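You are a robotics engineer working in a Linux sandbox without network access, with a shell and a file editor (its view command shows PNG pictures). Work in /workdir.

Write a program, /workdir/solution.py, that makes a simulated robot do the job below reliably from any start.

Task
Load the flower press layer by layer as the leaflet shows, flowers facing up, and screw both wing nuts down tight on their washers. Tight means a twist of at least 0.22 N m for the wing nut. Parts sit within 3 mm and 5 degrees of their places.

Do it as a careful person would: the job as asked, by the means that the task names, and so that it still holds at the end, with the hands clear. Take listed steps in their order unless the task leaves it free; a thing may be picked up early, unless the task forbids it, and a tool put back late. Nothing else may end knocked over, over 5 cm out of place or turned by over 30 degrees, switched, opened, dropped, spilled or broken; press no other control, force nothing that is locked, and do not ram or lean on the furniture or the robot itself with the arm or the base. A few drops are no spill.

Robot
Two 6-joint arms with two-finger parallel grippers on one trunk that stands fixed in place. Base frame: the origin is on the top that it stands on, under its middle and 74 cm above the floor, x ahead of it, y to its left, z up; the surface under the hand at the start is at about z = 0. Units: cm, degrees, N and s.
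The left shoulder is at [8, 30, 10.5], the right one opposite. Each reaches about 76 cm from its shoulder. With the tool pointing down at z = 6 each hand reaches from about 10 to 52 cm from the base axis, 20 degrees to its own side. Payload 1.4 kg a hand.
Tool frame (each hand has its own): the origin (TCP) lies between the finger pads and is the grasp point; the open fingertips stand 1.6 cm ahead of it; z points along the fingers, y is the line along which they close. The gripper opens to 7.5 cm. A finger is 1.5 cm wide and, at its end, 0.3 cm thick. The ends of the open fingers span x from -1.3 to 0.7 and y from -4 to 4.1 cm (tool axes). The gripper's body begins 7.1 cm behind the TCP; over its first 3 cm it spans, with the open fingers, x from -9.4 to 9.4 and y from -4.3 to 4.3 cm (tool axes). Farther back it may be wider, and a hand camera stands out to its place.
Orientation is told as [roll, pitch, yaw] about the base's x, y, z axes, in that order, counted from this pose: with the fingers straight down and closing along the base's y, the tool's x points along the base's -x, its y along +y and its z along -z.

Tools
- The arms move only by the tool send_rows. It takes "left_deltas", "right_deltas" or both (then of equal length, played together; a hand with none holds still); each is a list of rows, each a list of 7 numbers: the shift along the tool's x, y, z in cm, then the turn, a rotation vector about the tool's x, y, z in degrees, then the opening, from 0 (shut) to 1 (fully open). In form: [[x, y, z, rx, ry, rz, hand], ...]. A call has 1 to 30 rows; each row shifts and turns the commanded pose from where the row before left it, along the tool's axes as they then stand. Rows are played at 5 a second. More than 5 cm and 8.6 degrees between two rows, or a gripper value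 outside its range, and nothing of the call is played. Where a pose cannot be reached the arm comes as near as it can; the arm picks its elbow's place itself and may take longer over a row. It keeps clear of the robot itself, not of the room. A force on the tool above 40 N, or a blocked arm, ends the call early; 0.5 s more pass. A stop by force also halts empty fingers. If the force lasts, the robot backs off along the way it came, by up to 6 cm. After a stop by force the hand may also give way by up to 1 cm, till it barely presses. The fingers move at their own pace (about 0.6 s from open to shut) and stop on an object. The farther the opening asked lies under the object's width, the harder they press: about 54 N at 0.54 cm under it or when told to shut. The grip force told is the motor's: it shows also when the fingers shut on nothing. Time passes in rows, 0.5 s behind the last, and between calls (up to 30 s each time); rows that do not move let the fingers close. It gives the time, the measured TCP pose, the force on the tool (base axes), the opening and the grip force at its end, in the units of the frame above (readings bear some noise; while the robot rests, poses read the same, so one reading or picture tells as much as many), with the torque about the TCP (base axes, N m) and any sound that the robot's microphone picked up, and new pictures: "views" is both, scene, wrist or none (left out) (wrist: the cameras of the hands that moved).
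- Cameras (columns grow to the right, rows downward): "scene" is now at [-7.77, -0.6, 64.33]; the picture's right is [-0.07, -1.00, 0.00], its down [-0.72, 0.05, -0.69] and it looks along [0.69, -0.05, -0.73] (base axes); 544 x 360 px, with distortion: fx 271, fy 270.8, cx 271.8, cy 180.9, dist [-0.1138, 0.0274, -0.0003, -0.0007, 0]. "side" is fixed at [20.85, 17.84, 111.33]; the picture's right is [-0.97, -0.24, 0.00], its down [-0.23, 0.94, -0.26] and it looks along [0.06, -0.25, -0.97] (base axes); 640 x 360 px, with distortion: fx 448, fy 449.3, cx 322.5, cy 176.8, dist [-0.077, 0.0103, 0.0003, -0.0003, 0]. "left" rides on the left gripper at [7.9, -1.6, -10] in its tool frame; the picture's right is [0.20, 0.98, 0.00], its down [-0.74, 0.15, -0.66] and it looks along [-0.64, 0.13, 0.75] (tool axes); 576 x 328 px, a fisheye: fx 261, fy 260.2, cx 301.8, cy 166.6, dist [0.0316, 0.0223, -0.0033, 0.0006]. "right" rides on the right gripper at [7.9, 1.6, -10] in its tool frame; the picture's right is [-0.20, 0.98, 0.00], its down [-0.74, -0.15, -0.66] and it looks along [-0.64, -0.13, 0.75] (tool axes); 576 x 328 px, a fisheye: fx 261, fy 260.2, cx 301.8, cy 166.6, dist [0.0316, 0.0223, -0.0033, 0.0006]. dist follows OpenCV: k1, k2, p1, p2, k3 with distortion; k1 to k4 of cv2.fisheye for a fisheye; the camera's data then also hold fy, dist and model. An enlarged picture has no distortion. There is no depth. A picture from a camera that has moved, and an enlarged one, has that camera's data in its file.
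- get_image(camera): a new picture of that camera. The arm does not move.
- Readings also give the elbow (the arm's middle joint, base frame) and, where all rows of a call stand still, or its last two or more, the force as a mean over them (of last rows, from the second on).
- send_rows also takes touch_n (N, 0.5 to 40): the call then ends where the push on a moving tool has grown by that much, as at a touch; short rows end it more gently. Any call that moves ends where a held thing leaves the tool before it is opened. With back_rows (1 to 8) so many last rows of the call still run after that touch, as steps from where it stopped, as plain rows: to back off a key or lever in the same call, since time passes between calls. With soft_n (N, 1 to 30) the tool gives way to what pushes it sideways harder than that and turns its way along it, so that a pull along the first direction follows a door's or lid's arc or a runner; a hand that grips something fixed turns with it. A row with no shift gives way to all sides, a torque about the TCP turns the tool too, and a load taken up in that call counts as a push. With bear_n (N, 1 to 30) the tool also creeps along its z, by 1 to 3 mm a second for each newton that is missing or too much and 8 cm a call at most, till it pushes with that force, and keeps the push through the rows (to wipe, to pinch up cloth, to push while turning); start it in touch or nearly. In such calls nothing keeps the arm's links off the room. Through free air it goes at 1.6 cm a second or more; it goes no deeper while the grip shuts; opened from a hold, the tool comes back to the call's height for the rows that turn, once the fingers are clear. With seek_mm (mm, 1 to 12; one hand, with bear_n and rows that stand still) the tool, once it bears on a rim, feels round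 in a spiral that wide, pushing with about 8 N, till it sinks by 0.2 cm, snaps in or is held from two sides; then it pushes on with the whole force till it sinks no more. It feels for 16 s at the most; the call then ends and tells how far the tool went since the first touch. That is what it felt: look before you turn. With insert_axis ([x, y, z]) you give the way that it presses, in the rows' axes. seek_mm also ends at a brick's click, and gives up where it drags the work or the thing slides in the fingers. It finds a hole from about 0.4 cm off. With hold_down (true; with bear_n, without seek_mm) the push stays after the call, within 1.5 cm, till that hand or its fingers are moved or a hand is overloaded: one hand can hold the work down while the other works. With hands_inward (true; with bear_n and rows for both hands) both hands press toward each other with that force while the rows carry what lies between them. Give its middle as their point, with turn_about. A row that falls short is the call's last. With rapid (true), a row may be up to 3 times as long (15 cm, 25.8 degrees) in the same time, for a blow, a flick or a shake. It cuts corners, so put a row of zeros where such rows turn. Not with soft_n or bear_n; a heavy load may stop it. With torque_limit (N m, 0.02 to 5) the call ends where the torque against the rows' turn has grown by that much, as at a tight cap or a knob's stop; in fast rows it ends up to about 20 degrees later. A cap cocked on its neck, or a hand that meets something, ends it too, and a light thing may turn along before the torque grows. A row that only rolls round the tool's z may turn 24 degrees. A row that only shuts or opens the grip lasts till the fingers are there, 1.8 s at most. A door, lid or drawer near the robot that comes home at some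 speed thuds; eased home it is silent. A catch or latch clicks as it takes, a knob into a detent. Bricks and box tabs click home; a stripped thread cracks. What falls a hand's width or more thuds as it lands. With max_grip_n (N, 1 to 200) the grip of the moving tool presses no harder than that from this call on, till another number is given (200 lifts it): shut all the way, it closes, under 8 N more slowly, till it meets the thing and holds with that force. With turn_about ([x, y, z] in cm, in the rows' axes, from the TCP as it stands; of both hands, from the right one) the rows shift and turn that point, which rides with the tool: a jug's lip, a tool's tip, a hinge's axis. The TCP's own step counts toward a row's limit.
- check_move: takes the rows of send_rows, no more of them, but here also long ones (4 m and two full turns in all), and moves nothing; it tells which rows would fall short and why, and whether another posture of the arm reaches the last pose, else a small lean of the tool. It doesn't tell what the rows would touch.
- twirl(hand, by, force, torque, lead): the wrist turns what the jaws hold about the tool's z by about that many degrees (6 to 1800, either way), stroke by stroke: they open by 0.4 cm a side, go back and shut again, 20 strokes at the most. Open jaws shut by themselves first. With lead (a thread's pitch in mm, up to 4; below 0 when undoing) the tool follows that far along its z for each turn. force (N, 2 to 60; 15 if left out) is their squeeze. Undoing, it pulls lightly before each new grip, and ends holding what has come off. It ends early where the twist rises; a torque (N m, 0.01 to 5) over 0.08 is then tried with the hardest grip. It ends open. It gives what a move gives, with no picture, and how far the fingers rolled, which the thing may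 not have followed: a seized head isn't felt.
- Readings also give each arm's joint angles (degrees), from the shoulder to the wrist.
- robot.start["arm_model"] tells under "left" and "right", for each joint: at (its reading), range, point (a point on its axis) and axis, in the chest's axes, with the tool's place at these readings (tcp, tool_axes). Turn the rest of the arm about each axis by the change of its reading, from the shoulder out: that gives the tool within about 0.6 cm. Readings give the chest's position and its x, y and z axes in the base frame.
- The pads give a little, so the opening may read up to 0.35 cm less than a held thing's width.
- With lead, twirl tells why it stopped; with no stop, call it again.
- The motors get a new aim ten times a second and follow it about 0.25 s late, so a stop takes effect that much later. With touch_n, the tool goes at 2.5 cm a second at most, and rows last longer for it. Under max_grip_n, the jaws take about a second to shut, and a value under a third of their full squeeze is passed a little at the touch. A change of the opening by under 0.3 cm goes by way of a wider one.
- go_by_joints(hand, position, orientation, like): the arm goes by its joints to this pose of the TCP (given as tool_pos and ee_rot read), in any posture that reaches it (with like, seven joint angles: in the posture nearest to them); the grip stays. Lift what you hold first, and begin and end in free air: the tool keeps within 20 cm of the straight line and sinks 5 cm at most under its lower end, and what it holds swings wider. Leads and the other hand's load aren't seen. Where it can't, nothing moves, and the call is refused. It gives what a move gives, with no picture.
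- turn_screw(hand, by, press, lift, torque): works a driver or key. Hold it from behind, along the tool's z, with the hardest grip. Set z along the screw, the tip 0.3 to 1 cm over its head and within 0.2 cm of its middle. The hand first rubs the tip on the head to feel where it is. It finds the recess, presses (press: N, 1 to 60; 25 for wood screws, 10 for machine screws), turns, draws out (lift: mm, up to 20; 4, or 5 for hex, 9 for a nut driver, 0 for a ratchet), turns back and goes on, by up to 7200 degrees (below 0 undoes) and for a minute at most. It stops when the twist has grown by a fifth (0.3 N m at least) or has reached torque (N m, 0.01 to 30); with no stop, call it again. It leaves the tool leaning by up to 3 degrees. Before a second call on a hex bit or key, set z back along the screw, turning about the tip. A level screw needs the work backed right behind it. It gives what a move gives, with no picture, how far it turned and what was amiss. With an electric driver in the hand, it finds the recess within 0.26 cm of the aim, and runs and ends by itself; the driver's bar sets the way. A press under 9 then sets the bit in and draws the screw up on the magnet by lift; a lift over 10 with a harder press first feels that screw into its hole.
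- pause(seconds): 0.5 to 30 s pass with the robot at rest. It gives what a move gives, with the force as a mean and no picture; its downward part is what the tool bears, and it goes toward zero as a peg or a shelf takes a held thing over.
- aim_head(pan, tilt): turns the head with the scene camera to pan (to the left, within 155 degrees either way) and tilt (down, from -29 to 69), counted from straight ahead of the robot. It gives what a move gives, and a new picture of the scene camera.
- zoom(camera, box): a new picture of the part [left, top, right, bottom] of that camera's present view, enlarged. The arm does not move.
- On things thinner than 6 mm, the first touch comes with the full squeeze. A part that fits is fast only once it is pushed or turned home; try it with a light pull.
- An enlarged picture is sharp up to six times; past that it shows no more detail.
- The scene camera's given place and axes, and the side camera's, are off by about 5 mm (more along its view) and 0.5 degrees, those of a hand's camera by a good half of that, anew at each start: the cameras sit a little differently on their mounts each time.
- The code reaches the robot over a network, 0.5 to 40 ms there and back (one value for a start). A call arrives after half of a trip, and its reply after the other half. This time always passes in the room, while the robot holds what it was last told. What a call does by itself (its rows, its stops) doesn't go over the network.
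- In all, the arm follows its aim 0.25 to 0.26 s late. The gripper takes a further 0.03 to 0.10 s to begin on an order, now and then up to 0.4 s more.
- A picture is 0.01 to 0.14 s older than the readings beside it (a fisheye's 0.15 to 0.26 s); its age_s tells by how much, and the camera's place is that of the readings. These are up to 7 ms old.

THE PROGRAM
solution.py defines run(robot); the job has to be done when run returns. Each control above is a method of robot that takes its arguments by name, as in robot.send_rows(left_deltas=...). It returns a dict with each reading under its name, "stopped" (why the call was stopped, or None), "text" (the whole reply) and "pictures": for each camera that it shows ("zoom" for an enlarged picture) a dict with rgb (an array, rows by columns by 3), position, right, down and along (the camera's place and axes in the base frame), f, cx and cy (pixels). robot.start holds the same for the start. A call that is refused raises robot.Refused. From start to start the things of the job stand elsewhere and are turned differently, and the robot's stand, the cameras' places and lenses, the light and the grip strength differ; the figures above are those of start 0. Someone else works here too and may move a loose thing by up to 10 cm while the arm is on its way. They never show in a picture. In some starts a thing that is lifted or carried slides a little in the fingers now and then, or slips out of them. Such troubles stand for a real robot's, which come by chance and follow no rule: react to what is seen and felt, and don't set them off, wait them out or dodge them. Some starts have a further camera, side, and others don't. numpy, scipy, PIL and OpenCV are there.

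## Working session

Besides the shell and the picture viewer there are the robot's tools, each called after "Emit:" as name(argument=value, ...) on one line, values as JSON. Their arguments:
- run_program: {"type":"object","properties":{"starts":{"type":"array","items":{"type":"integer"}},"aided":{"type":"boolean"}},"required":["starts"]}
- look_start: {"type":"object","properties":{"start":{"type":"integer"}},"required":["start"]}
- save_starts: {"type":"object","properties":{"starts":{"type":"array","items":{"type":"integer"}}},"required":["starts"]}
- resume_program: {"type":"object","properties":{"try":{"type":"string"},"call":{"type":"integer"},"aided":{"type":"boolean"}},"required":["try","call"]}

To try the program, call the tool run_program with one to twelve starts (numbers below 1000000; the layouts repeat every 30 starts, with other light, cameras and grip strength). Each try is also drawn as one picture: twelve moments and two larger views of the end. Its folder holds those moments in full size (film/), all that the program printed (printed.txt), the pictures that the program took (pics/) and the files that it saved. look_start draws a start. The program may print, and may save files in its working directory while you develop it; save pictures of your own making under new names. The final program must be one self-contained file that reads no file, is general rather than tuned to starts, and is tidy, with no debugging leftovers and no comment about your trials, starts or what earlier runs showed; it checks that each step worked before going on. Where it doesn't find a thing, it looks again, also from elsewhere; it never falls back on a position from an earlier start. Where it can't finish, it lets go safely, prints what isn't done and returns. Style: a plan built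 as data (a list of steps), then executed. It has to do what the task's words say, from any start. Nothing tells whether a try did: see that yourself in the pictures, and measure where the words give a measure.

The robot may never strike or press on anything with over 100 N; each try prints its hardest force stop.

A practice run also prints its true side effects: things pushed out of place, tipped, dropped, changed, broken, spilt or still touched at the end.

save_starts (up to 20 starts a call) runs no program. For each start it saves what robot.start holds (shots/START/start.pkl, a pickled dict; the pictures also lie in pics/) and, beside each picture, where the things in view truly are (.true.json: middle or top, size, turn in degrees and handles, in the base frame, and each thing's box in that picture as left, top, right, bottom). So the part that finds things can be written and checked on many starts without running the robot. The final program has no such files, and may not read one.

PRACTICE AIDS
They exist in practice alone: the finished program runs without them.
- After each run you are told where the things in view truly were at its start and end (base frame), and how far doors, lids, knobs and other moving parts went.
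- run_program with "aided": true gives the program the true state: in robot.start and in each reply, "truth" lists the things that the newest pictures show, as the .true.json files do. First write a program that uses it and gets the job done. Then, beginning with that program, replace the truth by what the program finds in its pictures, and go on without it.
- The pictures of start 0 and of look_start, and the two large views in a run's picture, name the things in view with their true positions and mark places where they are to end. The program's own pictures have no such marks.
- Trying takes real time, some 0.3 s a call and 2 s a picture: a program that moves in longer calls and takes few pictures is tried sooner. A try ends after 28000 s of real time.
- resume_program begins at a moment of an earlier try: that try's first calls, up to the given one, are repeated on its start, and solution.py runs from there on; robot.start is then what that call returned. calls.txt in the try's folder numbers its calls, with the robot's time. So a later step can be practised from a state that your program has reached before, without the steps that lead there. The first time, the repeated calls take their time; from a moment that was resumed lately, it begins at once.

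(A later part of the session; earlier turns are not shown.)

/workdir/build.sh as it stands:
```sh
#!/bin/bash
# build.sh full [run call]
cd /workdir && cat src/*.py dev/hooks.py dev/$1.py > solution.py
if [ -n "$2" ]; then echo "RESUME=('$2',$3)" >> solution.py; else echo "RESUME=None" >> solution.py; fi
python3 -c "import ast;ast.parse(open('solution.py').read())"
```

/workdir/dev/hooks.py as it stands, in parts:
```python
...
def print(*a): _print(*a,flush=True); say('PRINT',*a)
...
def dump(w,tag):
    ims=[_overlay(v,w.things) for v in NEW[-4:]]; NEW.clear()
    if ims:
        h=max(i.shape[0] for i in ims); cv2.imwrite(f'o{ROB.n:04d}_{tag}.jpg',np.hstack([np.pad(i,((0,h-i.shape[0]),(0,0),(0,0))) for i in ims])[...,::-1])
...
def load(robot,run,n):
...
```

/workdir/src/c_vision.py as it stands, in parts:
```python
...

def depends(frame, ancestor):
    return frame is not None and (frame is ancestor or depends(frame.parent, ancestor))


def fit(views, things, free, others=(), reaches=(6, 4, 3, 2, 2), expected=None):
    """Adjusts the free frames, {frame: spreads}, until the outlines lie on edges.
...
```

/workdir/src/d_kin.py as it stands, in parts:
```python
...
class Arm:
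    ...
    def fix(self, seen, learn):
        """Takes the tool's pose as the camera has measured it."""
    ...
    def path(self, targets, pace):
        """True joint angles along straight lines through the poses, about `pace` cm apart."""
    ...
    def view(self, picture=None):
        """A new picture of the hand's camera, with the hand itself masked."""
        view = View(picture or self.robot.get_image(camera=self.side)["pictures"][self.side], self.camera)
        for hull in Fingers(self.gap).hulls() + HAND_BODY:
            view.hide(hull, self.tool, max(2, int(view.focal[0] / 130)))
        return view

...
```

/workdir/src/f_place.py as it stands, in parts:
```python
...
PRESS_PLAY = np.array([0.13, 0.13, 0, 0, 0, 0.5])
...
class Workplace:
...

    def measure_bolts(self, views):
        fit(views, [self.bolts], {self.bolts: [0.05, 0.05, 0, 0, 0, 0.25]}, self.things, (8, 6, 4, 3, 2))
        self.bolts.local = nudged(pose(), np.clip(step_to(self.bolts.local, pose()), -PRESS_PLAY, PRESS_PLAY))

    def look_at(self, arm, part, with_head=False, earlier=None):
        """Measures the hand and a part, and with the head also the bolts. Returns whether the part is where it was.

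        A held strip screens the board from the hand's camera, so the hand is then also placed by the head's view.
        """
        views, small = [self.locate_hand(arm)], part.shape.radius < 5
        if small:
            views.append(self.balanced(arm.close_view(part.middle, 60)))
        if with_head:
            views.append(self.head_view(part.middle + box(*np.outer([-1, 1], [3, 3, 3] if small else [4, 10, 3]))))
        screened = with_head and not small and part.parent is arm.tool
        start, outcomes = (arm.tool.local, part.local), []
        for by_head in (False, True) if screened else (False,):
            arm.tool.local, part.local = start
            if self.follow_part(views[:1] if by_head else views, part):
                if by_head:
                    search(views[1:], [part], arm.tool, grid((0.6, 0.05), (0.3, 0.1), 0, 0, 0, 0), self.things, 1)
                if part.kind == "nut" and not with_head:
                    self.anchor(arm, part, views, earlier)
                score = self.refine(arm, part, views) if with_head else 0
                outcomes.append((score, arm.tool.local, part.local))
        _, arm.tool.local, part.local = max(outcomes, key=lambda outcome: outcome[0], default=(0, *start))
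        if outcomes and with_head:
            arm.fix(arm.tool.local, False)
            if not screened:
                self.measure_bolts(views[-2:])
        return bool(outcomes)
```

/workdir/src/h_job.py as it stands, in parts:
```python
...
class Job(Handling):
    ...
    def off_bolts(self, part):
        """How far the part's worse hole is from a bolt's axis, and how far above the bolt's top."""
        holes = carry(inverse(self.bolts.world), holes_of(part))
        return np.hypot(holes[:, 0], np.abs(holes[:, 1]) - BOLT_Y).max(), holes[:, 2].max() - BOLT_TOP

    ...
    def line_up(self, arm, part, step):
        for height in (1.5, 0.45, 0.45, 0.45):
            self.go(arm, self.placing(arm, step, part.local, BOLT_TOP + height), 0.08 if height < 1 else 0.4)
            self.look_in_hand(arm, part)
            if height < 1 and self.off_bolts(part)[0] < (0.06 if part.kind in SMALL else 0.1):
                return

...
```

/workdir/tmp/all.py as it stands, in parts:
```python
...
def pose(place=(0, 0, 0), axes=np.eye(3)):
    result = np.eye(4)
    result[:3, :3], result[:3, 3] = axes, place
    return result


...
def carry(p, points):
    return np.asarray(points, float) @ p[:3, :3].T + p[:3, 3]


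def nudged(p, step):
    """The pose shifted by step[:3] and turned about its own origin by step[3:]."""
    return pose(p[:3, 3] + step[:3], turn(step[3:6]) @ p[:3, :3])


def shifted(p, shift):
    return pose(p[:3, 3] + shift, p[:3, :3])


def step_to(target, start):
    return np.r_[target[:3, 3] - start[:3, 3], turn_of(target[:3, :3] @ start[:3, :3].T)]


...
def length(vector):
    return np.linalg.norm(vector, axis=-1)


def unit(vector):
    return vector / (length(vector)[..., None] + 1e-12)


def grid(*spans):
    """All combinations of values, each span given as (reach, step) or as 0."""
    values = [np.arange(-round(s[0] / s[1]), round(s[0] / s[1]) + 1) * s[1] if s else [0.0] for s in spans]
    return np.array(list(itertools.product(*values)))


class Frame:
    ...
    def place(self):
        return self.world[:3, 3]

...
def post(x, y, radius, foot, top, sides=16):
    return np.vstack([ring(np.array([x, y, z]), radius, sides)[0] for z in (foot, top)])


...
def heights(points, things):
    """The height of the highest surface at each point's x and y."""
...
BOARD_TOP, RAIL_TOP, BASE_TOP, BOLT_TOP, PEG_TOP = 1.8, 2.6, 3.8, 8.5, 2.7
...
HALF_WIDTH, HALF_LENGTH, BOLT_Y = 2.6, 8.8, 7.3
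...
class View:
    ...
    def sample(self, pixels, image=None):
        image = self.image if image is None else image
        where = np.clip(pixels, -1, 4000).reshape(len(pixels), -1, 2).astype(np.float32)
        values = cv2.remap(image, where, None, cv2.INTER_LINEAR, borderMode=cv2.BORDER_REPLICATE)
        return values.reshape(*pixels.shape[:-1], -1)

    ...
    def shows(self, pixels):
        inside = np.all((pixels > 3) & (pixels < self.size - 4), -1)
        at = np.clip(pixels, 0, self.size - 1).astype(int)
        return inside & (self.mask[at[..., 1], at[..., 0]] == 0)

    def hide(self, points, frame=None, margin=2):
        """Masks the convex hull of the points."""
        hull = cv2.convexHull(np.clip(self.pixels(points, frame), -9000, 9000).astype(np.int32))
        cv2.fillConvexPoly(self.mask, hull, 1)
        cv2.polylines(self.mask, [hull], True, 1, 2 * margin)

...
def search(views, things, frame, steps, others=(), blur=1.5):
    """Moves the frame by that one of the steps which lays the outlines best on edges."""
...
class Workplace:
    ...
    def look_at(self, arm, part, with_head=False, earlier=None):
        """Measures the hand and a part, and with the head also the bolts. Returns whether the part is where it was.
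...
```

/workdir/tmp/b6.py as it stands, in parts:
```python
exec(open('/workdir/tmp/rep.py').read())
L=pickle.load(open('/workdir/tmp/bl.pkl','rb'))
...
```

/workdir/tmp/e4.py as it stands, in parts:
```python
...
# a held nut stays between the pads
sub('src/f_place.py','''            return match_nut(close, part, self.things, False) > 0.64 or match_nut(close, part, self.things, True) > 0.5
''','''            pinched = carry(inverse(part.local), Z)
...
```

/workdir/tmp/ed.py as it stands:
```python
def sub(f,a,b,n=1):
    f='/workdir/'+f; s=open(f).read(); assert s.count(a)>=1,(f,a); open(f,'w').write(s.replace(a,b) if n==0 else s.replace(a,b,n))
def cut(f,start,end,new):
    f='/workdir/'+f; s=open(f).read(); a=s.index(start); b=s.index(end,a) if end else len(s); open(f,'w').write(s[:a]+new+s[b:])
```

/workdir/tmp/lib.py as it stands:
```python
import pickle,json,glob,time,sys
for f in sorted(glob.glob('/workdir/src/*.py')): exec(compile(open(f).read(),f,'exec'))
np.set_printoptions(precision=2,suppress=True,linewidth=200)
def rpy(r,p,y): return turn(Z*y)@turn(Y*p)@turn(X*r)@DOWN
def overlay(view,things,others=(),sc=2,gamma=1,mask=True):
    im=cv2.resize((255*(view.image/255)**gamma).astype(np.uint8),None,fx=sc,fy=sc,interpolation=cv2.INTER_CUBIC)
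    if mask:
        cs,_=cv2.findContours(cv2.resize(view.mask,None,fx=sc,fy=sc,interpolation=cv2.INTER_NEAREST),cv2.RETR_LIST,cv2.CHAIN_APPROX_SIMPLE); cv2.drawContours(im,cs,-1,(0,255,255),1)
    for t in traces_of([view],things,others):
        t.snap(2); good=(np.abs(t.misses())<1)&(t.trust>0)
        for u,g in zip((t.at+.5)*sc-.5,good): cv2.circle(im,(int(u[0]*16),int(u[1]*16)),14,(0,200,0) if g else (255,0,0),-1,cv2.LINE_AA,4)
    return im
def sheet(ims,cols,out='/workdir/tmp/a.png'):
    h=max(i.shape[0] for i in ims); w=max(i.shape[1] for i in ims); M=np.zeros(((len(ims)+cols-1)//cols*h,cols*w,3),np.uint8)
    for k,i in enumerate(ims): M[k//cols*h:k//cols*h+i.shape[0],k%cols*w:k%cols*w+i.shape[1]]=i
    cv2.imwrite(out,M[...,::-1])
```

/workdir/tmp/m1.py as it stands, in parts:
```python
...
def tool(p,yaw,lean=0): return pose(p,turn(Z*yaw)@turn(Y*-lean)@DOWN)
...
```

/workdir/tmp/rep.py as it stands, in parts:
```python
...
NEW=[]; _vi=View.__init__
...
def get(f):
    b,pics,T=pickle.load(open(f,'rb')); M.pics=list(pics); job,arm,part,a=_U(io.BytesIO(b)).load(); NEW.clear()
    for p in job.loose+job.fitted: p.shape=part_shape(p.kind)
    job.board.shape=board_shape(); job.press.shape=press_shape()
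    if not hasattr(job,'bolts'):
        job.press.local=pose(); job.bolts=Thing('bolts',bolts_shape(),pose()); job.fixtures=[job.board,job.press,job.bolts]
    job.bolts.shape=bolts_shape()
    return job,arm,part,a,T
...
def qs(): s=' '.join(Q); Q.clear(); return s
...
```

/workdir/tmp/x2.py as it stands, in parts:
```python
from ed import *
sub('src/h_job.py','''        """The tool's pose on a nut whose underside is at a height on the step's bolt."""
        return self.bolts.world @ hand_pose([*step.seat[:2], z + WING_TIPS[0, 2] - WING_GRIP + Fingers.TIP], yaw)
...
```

View /workdir/tmp/a.png

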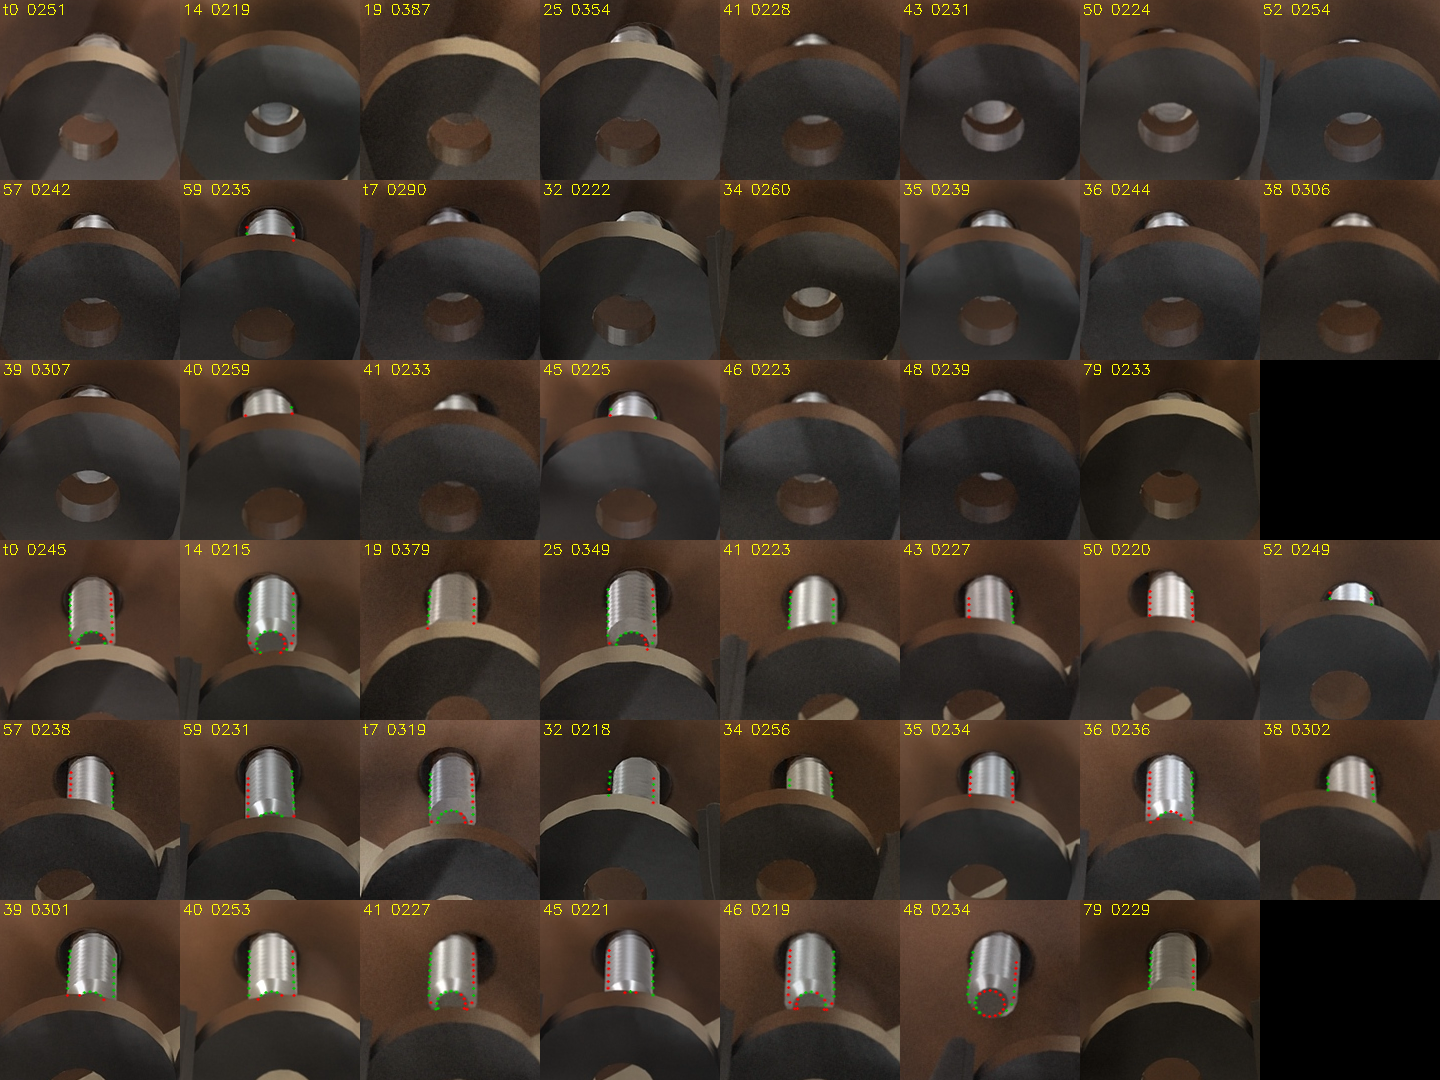

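```bash
cd /workdir && cat > tmp/b7.py <<'E'
exec(open('/workdir/tmp/rep.py').read())
def sight(self,view,part,foot):
    stub=carry(self.bolts.world,post(0,BOLT_Y*np.sign(part.place[1]),0.3,foot,BOLT_TOP-0.2))
    view.hide(part.shape.solids[0],part,3)
    steps=grid((0.4,0.02),(0.4,0.02),0)
    inside=np.zeros_like(view.mask); cv2.fillConvexPoly(inside,cv2.convexHull(view.pixels(stub).round().astype(np.int32)),1)
    pixels=np.argwhere(inside[::2,::2])[:,::-1]*2.0
    moves=view.pixels(stub[:16].mean(0)+steps)-view.pixels(stub[:16].mean(0))
    tried=pixels+moves[:,None]
    blue=np.log(view.sample(tried)[...,2]+5); shown=view.shows(tried)
    if shown.mean()<0.05: return None
    dark,bright=np.percentile(blue[shown],[25,95])
    scores=(np.clip(4*((blue-dark)/(bright-dark)-0.45),-1,1)*shown).mean(1)-0.1*(steps**2).sum(1)
    k=scores.argmax()
    return steps[k],scores[k],bright-dark,shown[k].mean(),tried[k]
if __name__=='__main__':
  from multiprocessing import Pool
  def one(f):
    job,arm,part,a,T=get(f); b0=job.bolts.local; job.look_at(arm,part,*a); v=NEW[-2]; job.bolts.local=b0
    foot=7.33 if part.kind=='washer' else 7.63
    r=sight(job,v,part,foot); bolt=carry(job.bolts.world,[0,BOLT_Y*np.sign(part.place[1]),0])
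    d=(part.place-bolt)[:2]; h=job.off_bolts(part)[1]
    c=v.pixels(carry(job.bolts.world,[0,np.sign(part.place[1])*BOLT_Y,8.0])).astype(int); c=np.clip(c,70,500)
    im=v.image.astype(np.uint8).copy()
    if r: cv2.polylines(im,[cv2.convexHull(r[4].round().astype(np.int32))],True,(0,255,0),1)
    w=unit((bolt-v.frame.place)*[1,1,0])[:2]
    return f,part.kind,h,d,(r[:4] if r else None),im[c[1]-70:c[1]+70,c[0]-70:c[0]+70].copy(),np.array([[w[1],-w[0]],w])
  L=pickle.load(open('/workdir/tmp/bl.pkl','rb'))
  R=Pool(4).map(one,[l[0] for l in L]); pickle.dump(R,open('/workdir/tmp/br.pkl','wb'))
E
nproc; time python3 tmp/b7.py; cat > tmp/b8.py <<'E'
exec(open('/workdir/tmp/rep.py').read())
R=pickle.load(open('/workdir/tmp/br.pkl','rb'))
rng=np.random.default_rng(0); ims=[]
for i in sorted(rng.choice(len(R),70,replace=False),key=lambda i:(R[i][1],R[i][2])):
    f,k,h,d,r,im,W=R[i]
    if r: cv2.putText(im,f'{r[1]:.2f} {r[2]:.1f} {r[3]:.2f}',(2,135),0,.4,(255,255,0),1)
    ims.append(im)
sheet(ims,10)
E
python3 tmp/b8.py
```

```text
2
real	3m34.149s
user	6m47.128s
sys	0m11.530s
```

View /workdir/tmp/a.png

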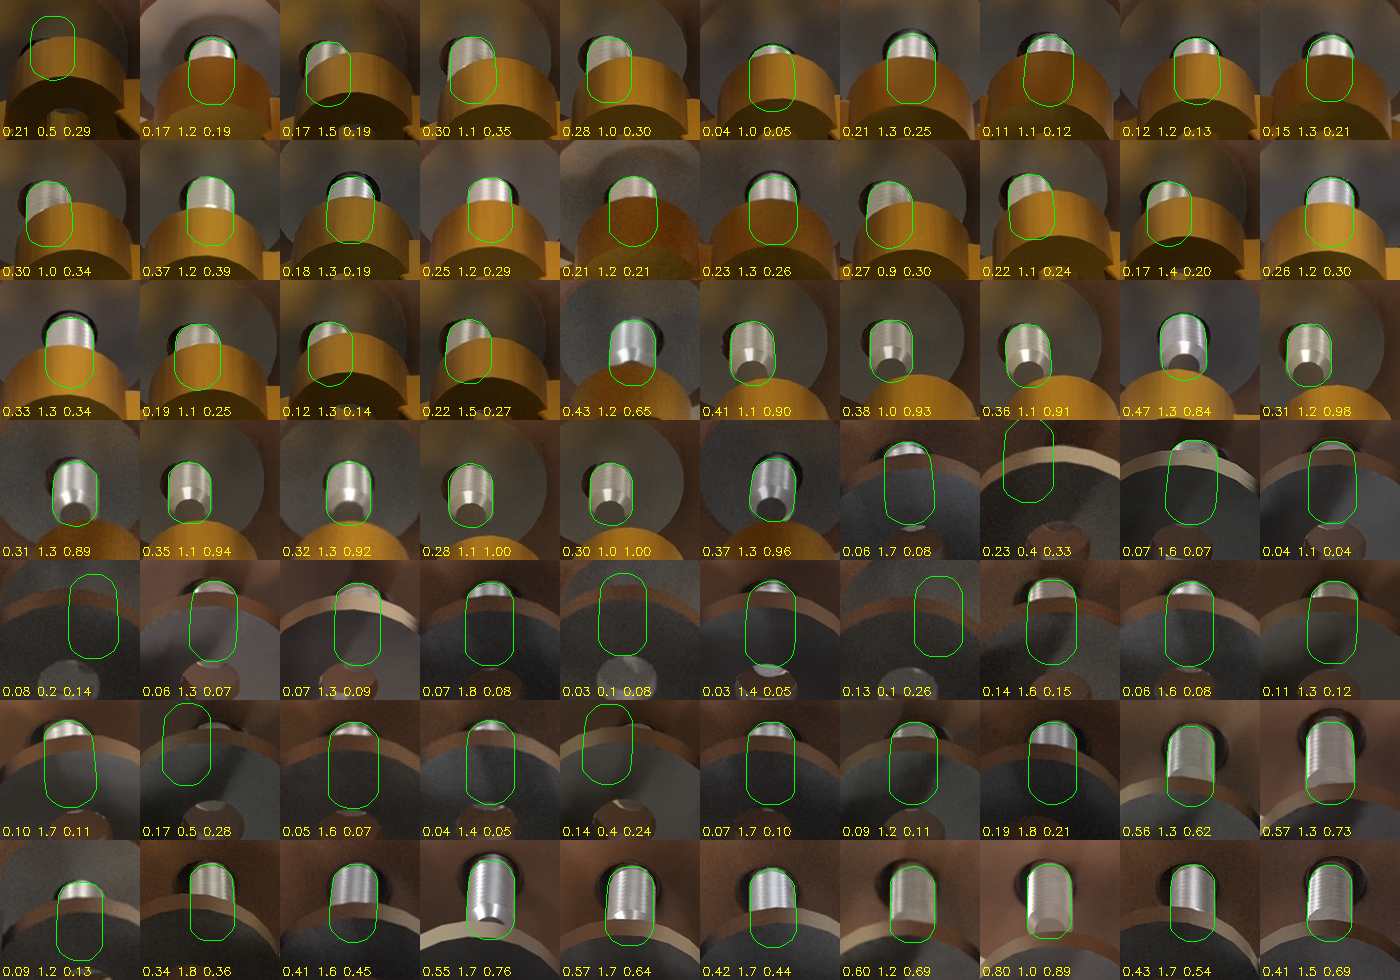

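```bash
cd /workdir && cat > tmp/b9.py <<'E'
exec(open('/workdir/tmp/rep.py').read())
import re,os
R=pickle.load(open('/workdir/tmp/br.pkl','rb'))
out={}
for f,k,h,d,r,im,W in R:
    n=int(f[-8:-4]); lines=open(os.path.dirname(f)+'/log.txt').read().split('\n')
    i=next(i for i,l in enumerate(lines) if l.startswith(f'[{n+3}] look'))
    ok=r and r[2]>0.85
    s=W@r[0][:2] if ok else np.full(2,np.nan)
    if ' mv ' in lines[i+1] and h<0.9:
        m=re.search(r'bolt \[ *(\S+) +(\S+) *\]',lines[i+2])
        if m: out.setdefault((k,float(m[2])<(-0.07 if k=='nut' else -0.3)),[]).append((f.split('/')[-2][-2:],*(W@d),*(W@d-s),float(m[2])))
    out.setdefault((k,'hi' if h>1 else 'lo'),[]).append(s)
for k in out:
    if isinstance(k[1],str):
        a=np.array(out[k]); print(k,len(a),'valid',np.isfinite(a[:,0]).sum(),'median',np.nanmedian(a,0),'sd',np.nanstd(a,0))
    else:
        print(k,len(out[k]),' '.join(f'{a[0]}:{a[3]*100:.0f},{a[4]*100:.0f}' for a in out[k][:60]))
E
python3 tmp/b9.py
```

```text
Traceback (most recent call last):
  File "/workdir/tmp/b9.py", line 7, in <module>
    i=next(i for i,l in enumerate(lines) if l.startswith(f'[{n+3}] look'))
StopIteration
```

```bash
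cd /workdir && sed -i "s/f'\[{n+3}\] look'/f'[{n}] look'/" tmp/b9.py && python3 tmp/b9.py
```

```text
('washer', 'hi') 68 valid 68 median [-0.02  0.  ] sd [0.07 0.1 ]
('washer', True) 44 t0:11,-4 t0:-0,2 14:nan,nan 14:nan,nan 19:-1,1 19:-1,5 25:5,6 25:4,1 41:-2,1 41:nan,nan 43:5,2 43:-1,6 50:-1,-1 52:nan,nan 52:6,2 57:-1,-1 57:-2,2 59:1,-4 59:-3,6 t7:3,-2 t7:4,-1 32:7,11 32:2,2 34:nan,nan 34:-8,10 35:-3,5 35:-2,1 36:-4,0 36:nan,nan 38:2,-2 38:6,2 39:nan,nan 39:-2,10 40:-6,3 40:-2,-2 41:7,-7 41:0,5 45:-0,-4 46:1,-0 46:6,2 48:16,-1 48:-3,3 79:1,4 79:3,5
('washer', 'lo') 132 valid 94 median [-0.01 -0.02] sd [0.03 0.03]
('nut', 'hi') 77 valid 77 median [0.07 0.05] sd [0.15 0.05]
('nut', 'lo') 143 valid 142 median [0.03 0.03] sd [0.14 0.04]
('nut', True) 42 t0:0,-3 t0:0,-3 14:-3,-6 14:-1,-2 19:13,-7 25:7,-12 25:0,-10 43:1,-0 43:1,-6 50:-2,-2 50:-3,-0 52:-2,-1 52:5,-3 57:-0,-6 57:2,-4 59:-1,-2 59:-1,-6 t7:0,-5 t7:2,-6 32:2,-1 32:0,-1 34:-4,-4 34:-1,-5 35:2,-5 35:3,-3 36:3,-14 36:5,-4 38:3,-1 38:-0,-7 39:9,-13 39:5,-1 40:2,3 40:5,10 41:2,-2 41:4,-7 45:4,-1 45:3,-1 46:-7,-2 46:0,7 48:-2,-1 48:3,-2 79:-4,-9
('washer', False) 25 19:9,16 19:nan,nan 41:nan,nan 41:nan,nan 41:nan,nan 41:nan,nan 41:nan,nan 41:nan,nan 41:nan,nan 41:nan,nan 50:-0,7 52:-0,2 57:nan,nan 34:6,-2 36:-10,3 39:4,2 39:2,-6 39:nan,nan 39:5,0 39:nan,nan 45:15,21 45:-4,1 48:11,4 48:12,0 48:nan,nan
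('nut', False) 35 79:-28,-6 79:-15,-9 79:-24,6 79:-26,-2 79:-27,-2 79:-33,0 79:-30,4 79:-30,-1 79:-22,4 79:-23,5 79:-28,5 79:-25,-2 79:-26,0 79:-31,1 79:-30,3 79:-22,5 79:-30,-12 79:-28,2 79:-26,6 79:-20,2 79:-26,-7 79:-25,-7 79:-29,-9 79:-34,-10 79:-29,-2 79:-33,-7 79:-27,-4 79:-26,-2 79:-27,-4 79:-27,-12 79:-30,-2 79:-29,-7 79:-27,-12 79:-28,-8 79:-32,-13
```

```bash
cd /workdir && cat > tmp/x3.py <<'E'
from ed import *
cut('src/f_place.py','    def measure_bolts(self, views):','    def look_at(','''    def place_bolts(self, seen):
        """Takes the bolts' pose as seen, as far as the press's play in its guides allows."""
        self.bolts.local = nudged(pose(), np.clip(step_to(seen, pose()), -PRESS_PLAY, PRESS_PLAY))

    def sight_bolt(self, arm, part, view):
        """Measures the bolt under a held washer or nut against the hand. Its stub shines brighter than all around it."""
        y = BOLT_Y * np.sign(part.place[1])
        stub = carry(self.bolts.world, post(0, y, 0.3, heights(np.array([[0.6, y, 0]]), self.fitted)[0], BOLT_TOP - 0.2))
        if length((part.place - stub.mean(0))[:2]) < 1 and part.place[2] > BOLT_TOP + 0.15:
            view.hide(part.shape.solids[0], part, 3)
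            shift = match_gleam(view, stub, grid((0.4, 0.02), (0.4, 0.02), 0))
            seen = shifted(self.bolts.local, shift)
            self.place_bolts(seen)
            arm.fix(shifted(arm.tool.local, self.bolts.place - seen[:3, 3]), False)

''')
sub('src/f_place.py','''            if not screened:
                self.measure_bolts(views[-2:])
''','''            if part.parent is None:
                fit(views[-2:], [self.bolts], {self.bolts: [0.05, 0.05, 0, 0, 0, 0.25]}, self.things, (8, 6, 4, 3, 2))
                self.place_bolts(self.bolts.local)
            elif small:
                self.sight_bolt(arm, part, views[1])
''')
sub('src/c_vision.py','''def depends(frame''','''def match_gleam(view, solid, shifts):
    """That one of the shifts which lays a convex solid best on a patch that is bright in blue; none if no patch shows."""
    region = np.zeros_like(view.mask)
    cv2.fillConvexPoly(region, cv2.convexHull(view.pixels(solid).round().astype(np.int32)), 1)
    moves = view.pixels(solid.mean(0) + shifts) - view.pixels(solid.mean(0))
    pixels = 2.0 * np.argwhere(region[::2, ::2])[:, ::-1] + moves[:, None]
    shown = view.shows(pixels)
    if shown.sum() > 0.05 * shown.size:
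        blue = np.log(view.sample(pixels)[..., 2] + 5)
        dark, bright = np.percentile(blue[shown], [25, 95])
        if bright - dark > 0.75:
            scores = (np.clip(4 * ((blue - dark) / (bright - dark) - 0.45), -1, 1) * shown).mean(1)
            return shifts[np.argmax(scores - 0.1 * length(shifts) ** 2)]
    return np.zeros(3)


def depends(frame''')
sub('src/h_job.py','''        for height in (1.5, 0.45, 0.45, 0.45):
''','''        for height in [1.5] + 3 * [0.7 if part.kind == "washer" else 0.45]:
''')
E
cd tmp && python3 x3.py; cd ..; cat > tmp/b10.py <<'E'
exec(open('/workdir/tmp/rep.py').read())
R=pickle.load(open('/workdir/tmp/br.pkl','rb'))
c=np.array([r[4][2] for r in R if r[4]]); print(np.histogram(c,np.arange(0,2.2,.1))[0])
for n in (229,233,542,553,608,612):
    job,arm,part,a,T=get(f'/workdir/runs/035_start79/look{n:04d}.pkl'); t=time.time()
    job.look_at(arm,part,*a); print(n,qs(),part.place,step_to(job.bolts.local,pose()),job.off_bolts(part),time.time()-t)
E
python3 tmp/b10.py; cat src/e_find.py | sed -n 1,242p
```

```text
[ 1 14 11  2  3  3  1  1  2 21 53 93 70 48 17 22 34 22  0  0  0]
229 o0.86 p0.78 o0.78 [0.25 7.14 9.56] [0.11 0.05 0.   0.   0.   0.03] (np.float64(0.2632794598603423), np.float64(1.062456494799731)) 1.398883581161499
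233 o0.84 p0.65 o0.75 [0.1  7.34 8.89] [ 0.09  0.1   0.    0.    0.   -0.16] (np.float64(0.06175142468365162), np.float64(0.3916431677416199)) 1.2402894496917725
542 o0.69 o0.69 m0.88 o0.72 [ 0.11 -7.27  9.89] [ 0.13  0.11  0.    0.    0.   -0.11] (np.float64(0.0785741349967298), np.float64(1.3925018136312612)) 1.4045393466949463
553 o0.67 o0.68 m0.83 o0.6 [-0.01 -7.37  8.89] [ 0.13 -0.01  0.    0.    0.   -0.24] (np.float64(0.1290710229017392), np.float64(0.3897219122291009)) 1.2888798713684082
608 o0.71 o0.71 m0.88 o0.74 [-0.26 -7.17  9.91] [ 0.13  0.08  0.    0.    0.   -0.48] (np.float64(0.3304746540129554), np.float64(1.411234506203888)) 1.366603136062622
612 o0.71 o0.7 m0.84 o0.61 [-0.19 -7.35  9.  ] [ 0.13  0.    0.    0.    0.   -0.47] (np.float64(0.2624652215377299), np.float64(0.5049103090427707)) 1.3806016445159912

# ---------------------------------------------------------------- finding things by their colour

TONES = {"board": (0, 0, 0), "table": (-0.08, -0.09, 0.17), "press": (-0.01, 0.12, -0.16), "card": (-0.34, 0.17, -0.24),
         "yellow sheet": (0.26, -0.1, -0.16), "blue sheet": (0.08, -0.25, 0.31), "blotter": (0.25, -0.1, 0.17),
         "plate": (-0.61, 0.21, -0.06)}
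GREY = (-0.075, 0.15)


class TopView:
    """The views' tones as seen from straight above, if everything lay at the height of `middle`."""

    def __init__(self, views, middle, half, scale):
        xs, ys = (np.arange(-h, h, 1 / scale) for h in half)
        self.points, self.scale = middle + np.stack(np.meshgrid(xs, ys, 0, indexing="ij"), -1)[:, :, 0], scale
        self.tones, self.seen_by = np.zeros(self.points.shape), np.full(self.points.shape[:2], -1)
        for index, view in enumerate(views):
            at = view.pixels(self.points)
            new = view.shows(at) & (self.seen_by < 0)
            self.tones[new], self.seen_by[new] = view.tones(view.sample(at))[new], index

    def likeness(self, kind):
        """How much each spot looks like a kind of part. Steel is grey at any brightness, and unlike what is around it."""
        if kind == "washer":
            n = self.scale
            around = ndimage.median_filter(self.tones[::n, ::n], (5, 5, 1)).repeat(n, 0).repeat(n, 1)
            share = np.clip(length((self.tones - around) / [0.12, 0.06, 0.07]) - 0.4, 0, 1)
            share *= np.exp(-0.5 * length((self.tones[..., 1:] - GREY) / [0.07, 0.09]) ** 2)
        else:
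            odds = {name: np.exp(-0.5 * length((self.tones - tone) / [0.15, 0.06, 0.07]) ** 2) for name, tone in TONES.items()}
            share = odds[kind] / (sum(odds.values()) + 0.002)
        return np.where(self.seen_by < 0, 0.25, share)

    def match(self, likeness, outside, reach, yaws):
        """The score and pose at which a figure best covers the likeness, with a rim that does not.

        outside(x, y) tells how far outside the figure a point lies.
        """
        steps = np.arange(-int(reach * self.scale), int(reach * self.scale) + 1) / self.scale
        x, y = np.meshgrid(steps, steps, indexing="ij")
        best = (-1, None)
        for yaw in yaws:
            c, s = np.cos(np.radians(yaw)), np.sin(np.radians(yaw))
            distance = outside(c * x + s * y, c * y - s * x)
            inside, rim = distance < 0, (distance > 0) & (distance < 0.5 + 0.07 * reach)
            scores = cv2.filter2D(likeness.astype(np.float32), -1, inside / inside.sum() - 0.7 * rim / rim.sum(),
                                  borderType=cv2.BORDER_CONSTANT)
            at = np.unravel_index(scores.argmax(), scores.shape)
            if scores[at] > best[0]:
                best = (scores[at], pose(self.points[at], turn(Z * yaw)))
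        return best

    def covered(self, where, outside):
        local = carry(inverse(where), self.points)
        return outside(local[..., 0], local[..., 1]) < 0.5


def outside_strip(x, y):
    return np.maximum(np.abs(x) - HALF_WIDTH, np.abs(y) - HALF_LENGTH)


def outside_washer(x, y):
    return np.hypot(x, y) - WASHER_RADIUS


def outside_board(x, y):
    low, high = BOARD_BOX
    return np.maximum.reduce([low[0] - x, x - high[0], low[1] - y, y - high[1]])


def underside(part):
    """Points of a part that may bear on what it lies on."""
    if part.kind == "nut":
        return part.shape.points[::3]
    spots = grid((HALF_WIDTH, 0.25), (HALF_LENGTH, 0.25), 0)
    return spots[(outside_washer if part.kind == "washer" else outside_strip)(spots[:, 0], spots[:, 1]) < 0]


def afloat(part, shift, supports):
    """How high a part, if shifted, is above what is under it; a bolt through a hole does not count."""
    points = carry(part.world, underside(part)) + shift
    return np.sort(points[:, 2] - heights(points, supports))[0 if part.kind == "nut" else 10]


def come_to_rest(part, eye, supports):
    """Slides a part along the line of sight until it lies on something."""
    ray = (part.middle - eye) / (part.middle - eye)[2]
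    for z in np.arange(min(9.0, eye[2] - 4), -1.5, -0.3):
        rise = z - part.place[2]
        if (gap := afloat(part, ray * rise, supports)) < 0.15:
            part.local = shifted(part.local, ray * (rise - gap))
            return


def pin_down(views, part, others, spreads, enough=0.72):
    """Fits a part to the views, searching around its pose if need be. Returns the share of its outline on edges."""
    start, fine = part.local, (5, 4, 3, 2, 2)
    quality = fit(views, [part], {part: spreads}, others, fine)[part][0]
    if quality < enough:
        first, part.local = part.local, start
        blur = max(view.focal[0] / length(view.frame.place - part.place) for view in views) * 0.05 + 1
        strip = part.shape.radius > 5
        shifts = grid((0.6, 0.15), (1.8, 0.15), (0.9, 0.15), 0, 0, 0) if strip else grid(*[(0.8, 0.1)] * 3, 0, 0, 0)
        turns = grid(0, 0, 0, (14, 1), (8, 2), (4, 1)) if strip else grid(0, 0, 0, (24, 4), (24, 4), 0)
        for size in (1, 0.5):
            for steps in (shifts, turns):
                search(views, [part], part, size * steps @ np.kron(np.eye(2), part.local[:3, :3].T), others, blur)
        second = fit(views, [part], {part: [0.4] * 3 + [5] * 3}, others, (8, 6) + fine)[part][0]
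        if second > quality + 0.08:
            return second
        part.local = first
    return quality


def find_flat_parts(views, kind, count, supports, area):
    """Up to so many strips or washers."""
    washer = kind == "washer"
    top = TopView(views, *area, 7 if washer else 3)
    likeness = top.likeness(kind)
    outside, reach, yaws = (outside_washer, 2, [0]) if washer else (outside_strip, 10.5, np.arange(-90, 90, 5))
    found = []
    for _ in range(count + 3 + 5 * washer):
        score, where = top.match(likeness, outside, reach, yaws)
        if score < 0.2 or len(found) == count:
            break
        covered = top.covered(where, outside)
        likeness[covered] = 0
        part = Thing(kind, part_shape(kind), where)
        eye = views[top.seen_by[covered].max()].frame.place
        part.local = shifted(where, -Z * THICKNESS[kind])
        come_to_rest(part, eye, supports)
        search(views, [part], part, grid((0.5, 0.1), (0.5, 0.1), 0, 0, 0, 0 if washer else (3, 1)), supports + [part], 1)
        if pin_down(views, part, supports + [part], [0.3, 0.3, 0, 0, 0, 2]) > (1.35 - score if washer else 0.5):
            come_to_rest(part, eye, supports)
            found += [part] if abs(part.place[0] - area[0][0]) < area[1][0] - 2 else []
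    return found


def is_brass(tones):
    green, red, blue = np.moveaxis(tones, -1, 0)
    return (blue < np.minimum(-0.45, -2.2 * red)) & (red > -0.15) & (green > -2)


def find_nuts(views, count, supports, area):
    """Rough places of up to so many nuts."""
    top = TopView(views, *area, 6)
    patches = is_brass(top.tones)
    labels, number = ndimage.label(ndimage.binary_dilation(patches, iterations=3))
    sizes = ndimage.sum(patches, labels, np.arange(1, number + 1)) / top.scale ** 2
    found = []
    for index in [i for i in np.argsort(-sizes) if 0.2 < sizes[i] < 16][:count]:
        patch = patches & (labels == index + 1)
        nut = Thing("nut", part_shape("nut"), pose(top.points[patch].mean(0) - Z))
        come_to_rest(nut, views[top.seen_by[patch].max()].frame.place, supports)
        found.append(nut)
    return found


class Silhouette:
    """The brass in a view around a point, to compare poses of a nut with. Small patches of glare beside it may be metal too."""
    SIZE = 96

    def __init__(self, view, point):
        self.view, self.into = view, inverse(view.frame.world)
        self.scale = self.SIZE / 8 * length(point - view.frame.place) / view.focal[0]
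        self.corner = view.pixels(point) - self.SIZE / 2 / self.scale
        at = self.corner + np.stack(np.meshgrid(*[np.arange(self.SIZE)] * 2), -1) / self.scale
        self.shown = view.shows(at)
        colours = view.sample(at, cv2.GaussianBlur(view.image, (0, 0), 0.8))
        brass = is_brass(view.tones(colours)) & self.shown
        self.metal, beside = brass.copy(), ndimage.binary_dilation(brass, iterations=2)
        for channel in (0, 1):
            blobs, _ = ndimage.label(colours[..., channel] > 243)
            small = np.bincount(blobs.ravel()) < 3.5 * (self.SIZE / 8) ** 2
            self.metal |= small[blobs] & np.isin(blobs, blobs[beside]) & self.shown
        labels, _ = ndimage.label(ndimage.binary_dilation(self.metal, iterations=4))
        self.metal &= labels == np.bincount(labels[brass], minlength=1).argmax()
        self.brass = brass & self.metal

    def drawn(self, where):
        image = np.zeros((self.SIZE, self.SIZE), np.uint8)
        for solid in part_shape("nut").solids:
            at = (self.view.project(carry(self.into @ where, solid)) - self.corner) * self.scale
            cv2.fillConvexPoly(image, cv2.convexHull((at * 8).astype(np.int32)), 1, shift=3)
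        return (image > 0) & self.shown

    def centred(self, where):
        """The pose, shifted so that its picture is centred on the brass and, if seen from close by, about as large."""
        drawn = self.drawn(where)
        if not drawn.any() or not self.brass.any():
            return where
        down, right = (np.argwhere(self.metal).mean(0) - np.argwhere(drawn).mean(0)) * 8 / self.SIZE
        where = shifted(where, self.into[:3, :3].T @ [right, down, 0])
        ray = carry(where, part_shape("nut").middle) - self.view.frame.place
        model, seen = (cv2.contourArea(cv2.convexHull(np.argwhere(mask).astype(np.int32))) + 1 for mask in (drawn, self.metal))
        farther = np.clip(length(ray) * (np.sqrt(0.92 * model / seen) - 1), -2.5, 2.5)
        return shifted(where, unit(ray) * farther * (length(ray) < 30))


def unrest(where):
    """By how many degrees a nut's pose is off those that it can have on level ground."""
    return max(abs(np.degrees(np.arcsin(where[2, 1]))), np.abs(slope(where) - RESTING_TILTS).min())


def match_nut(views, nut, others, any_way):
    """Finds a nut's pose from its silhouettes and then its edges. Returns how well both agree, from 0 to 1."""
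    shapes = [Silhouette(view, nut.middle) for view in views]

    def overlap(where):
        pairs = [(shape.drawn(where), shape) for shape in shapes]
        return sum((a & b.metal).sum() for a, b in pairs) / (sum((a | b.brass).sum() for a, b in pairs) + 1)

    def about_middle(axes):
        return pose(nut.middle - axes @ nut.shape.middle, axes)

    def climbed(where):
        score, tilt = overlap(where), 7 * (slope(where) > 0.01)
        for size in (1, 1, 1, 0.5, 0.5, 0.25):
            for step in np.vstack([np.eye(6), -np.eye(6)]) * [0.2, 0.2, 0.2, tilt, tilt, 7] * size:
                trial = nudged(where @ pose(nut.shape.middle), step) @ pose(-nut.shape.middle)
                if (better := overlap(trial)) > score:
                    score, where = better, trial
        return where

    def likeliest(count, tilts, spins):
        turns = [turn(Z * yaw) @ turn(Y * tilt) @ turn(Z * spin) for tilt in tilts for spin in spins
                 for yaw in range(0, 360 if tilt else 180, 20 if len(tilts) > 1 else 10)]
        return sorted((shapes[0].centred(about_middle(axes)) for axes in turns), key=overlap)[-count:]

    results, parent = [], nut.parent
    guesses = [nut.world] + ([] if parent else [shapes[0].centred(nut.world)])
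    if any_way:
        guesses += [guess for tilt in RESTING_TILTS for guess in likeliest(2, [tilt], [0])]
        guesses += likeliest(4, (35, 65, 90, LYING, 150, 180), (0, -35, 35, 90))
    reaches = (10, 8, 6, 4, 3, 2) if length(views[0].frame.place - nut.middle) < 30 else (6, 4, 3, 2, 2)
    for where in guesses:
        nut.local, nut.parent = climbed(where), None
        quality = fit(views, [nut], {nut: [0.3] * 3 + [6] * 3}, others, reaches)[nut][0]
        results.append((overlap(nut.local), quality, nut.local))
    shared, quality, nut.local = max(results, key=lambda result: result[0] + result[1] + 0.1 * (parent is None and unrest(result[2]) < 8))
    nut.attach(parent)
    return min((shared + quality) / 2, 3.5 * shared)
```

```bash
cd /workdir && ./build.sh full && df -h /workdir | tail -1 && du -sh runs
```

```text
/dev/vda        252G   15G   68G  18% /
13G	runs
```

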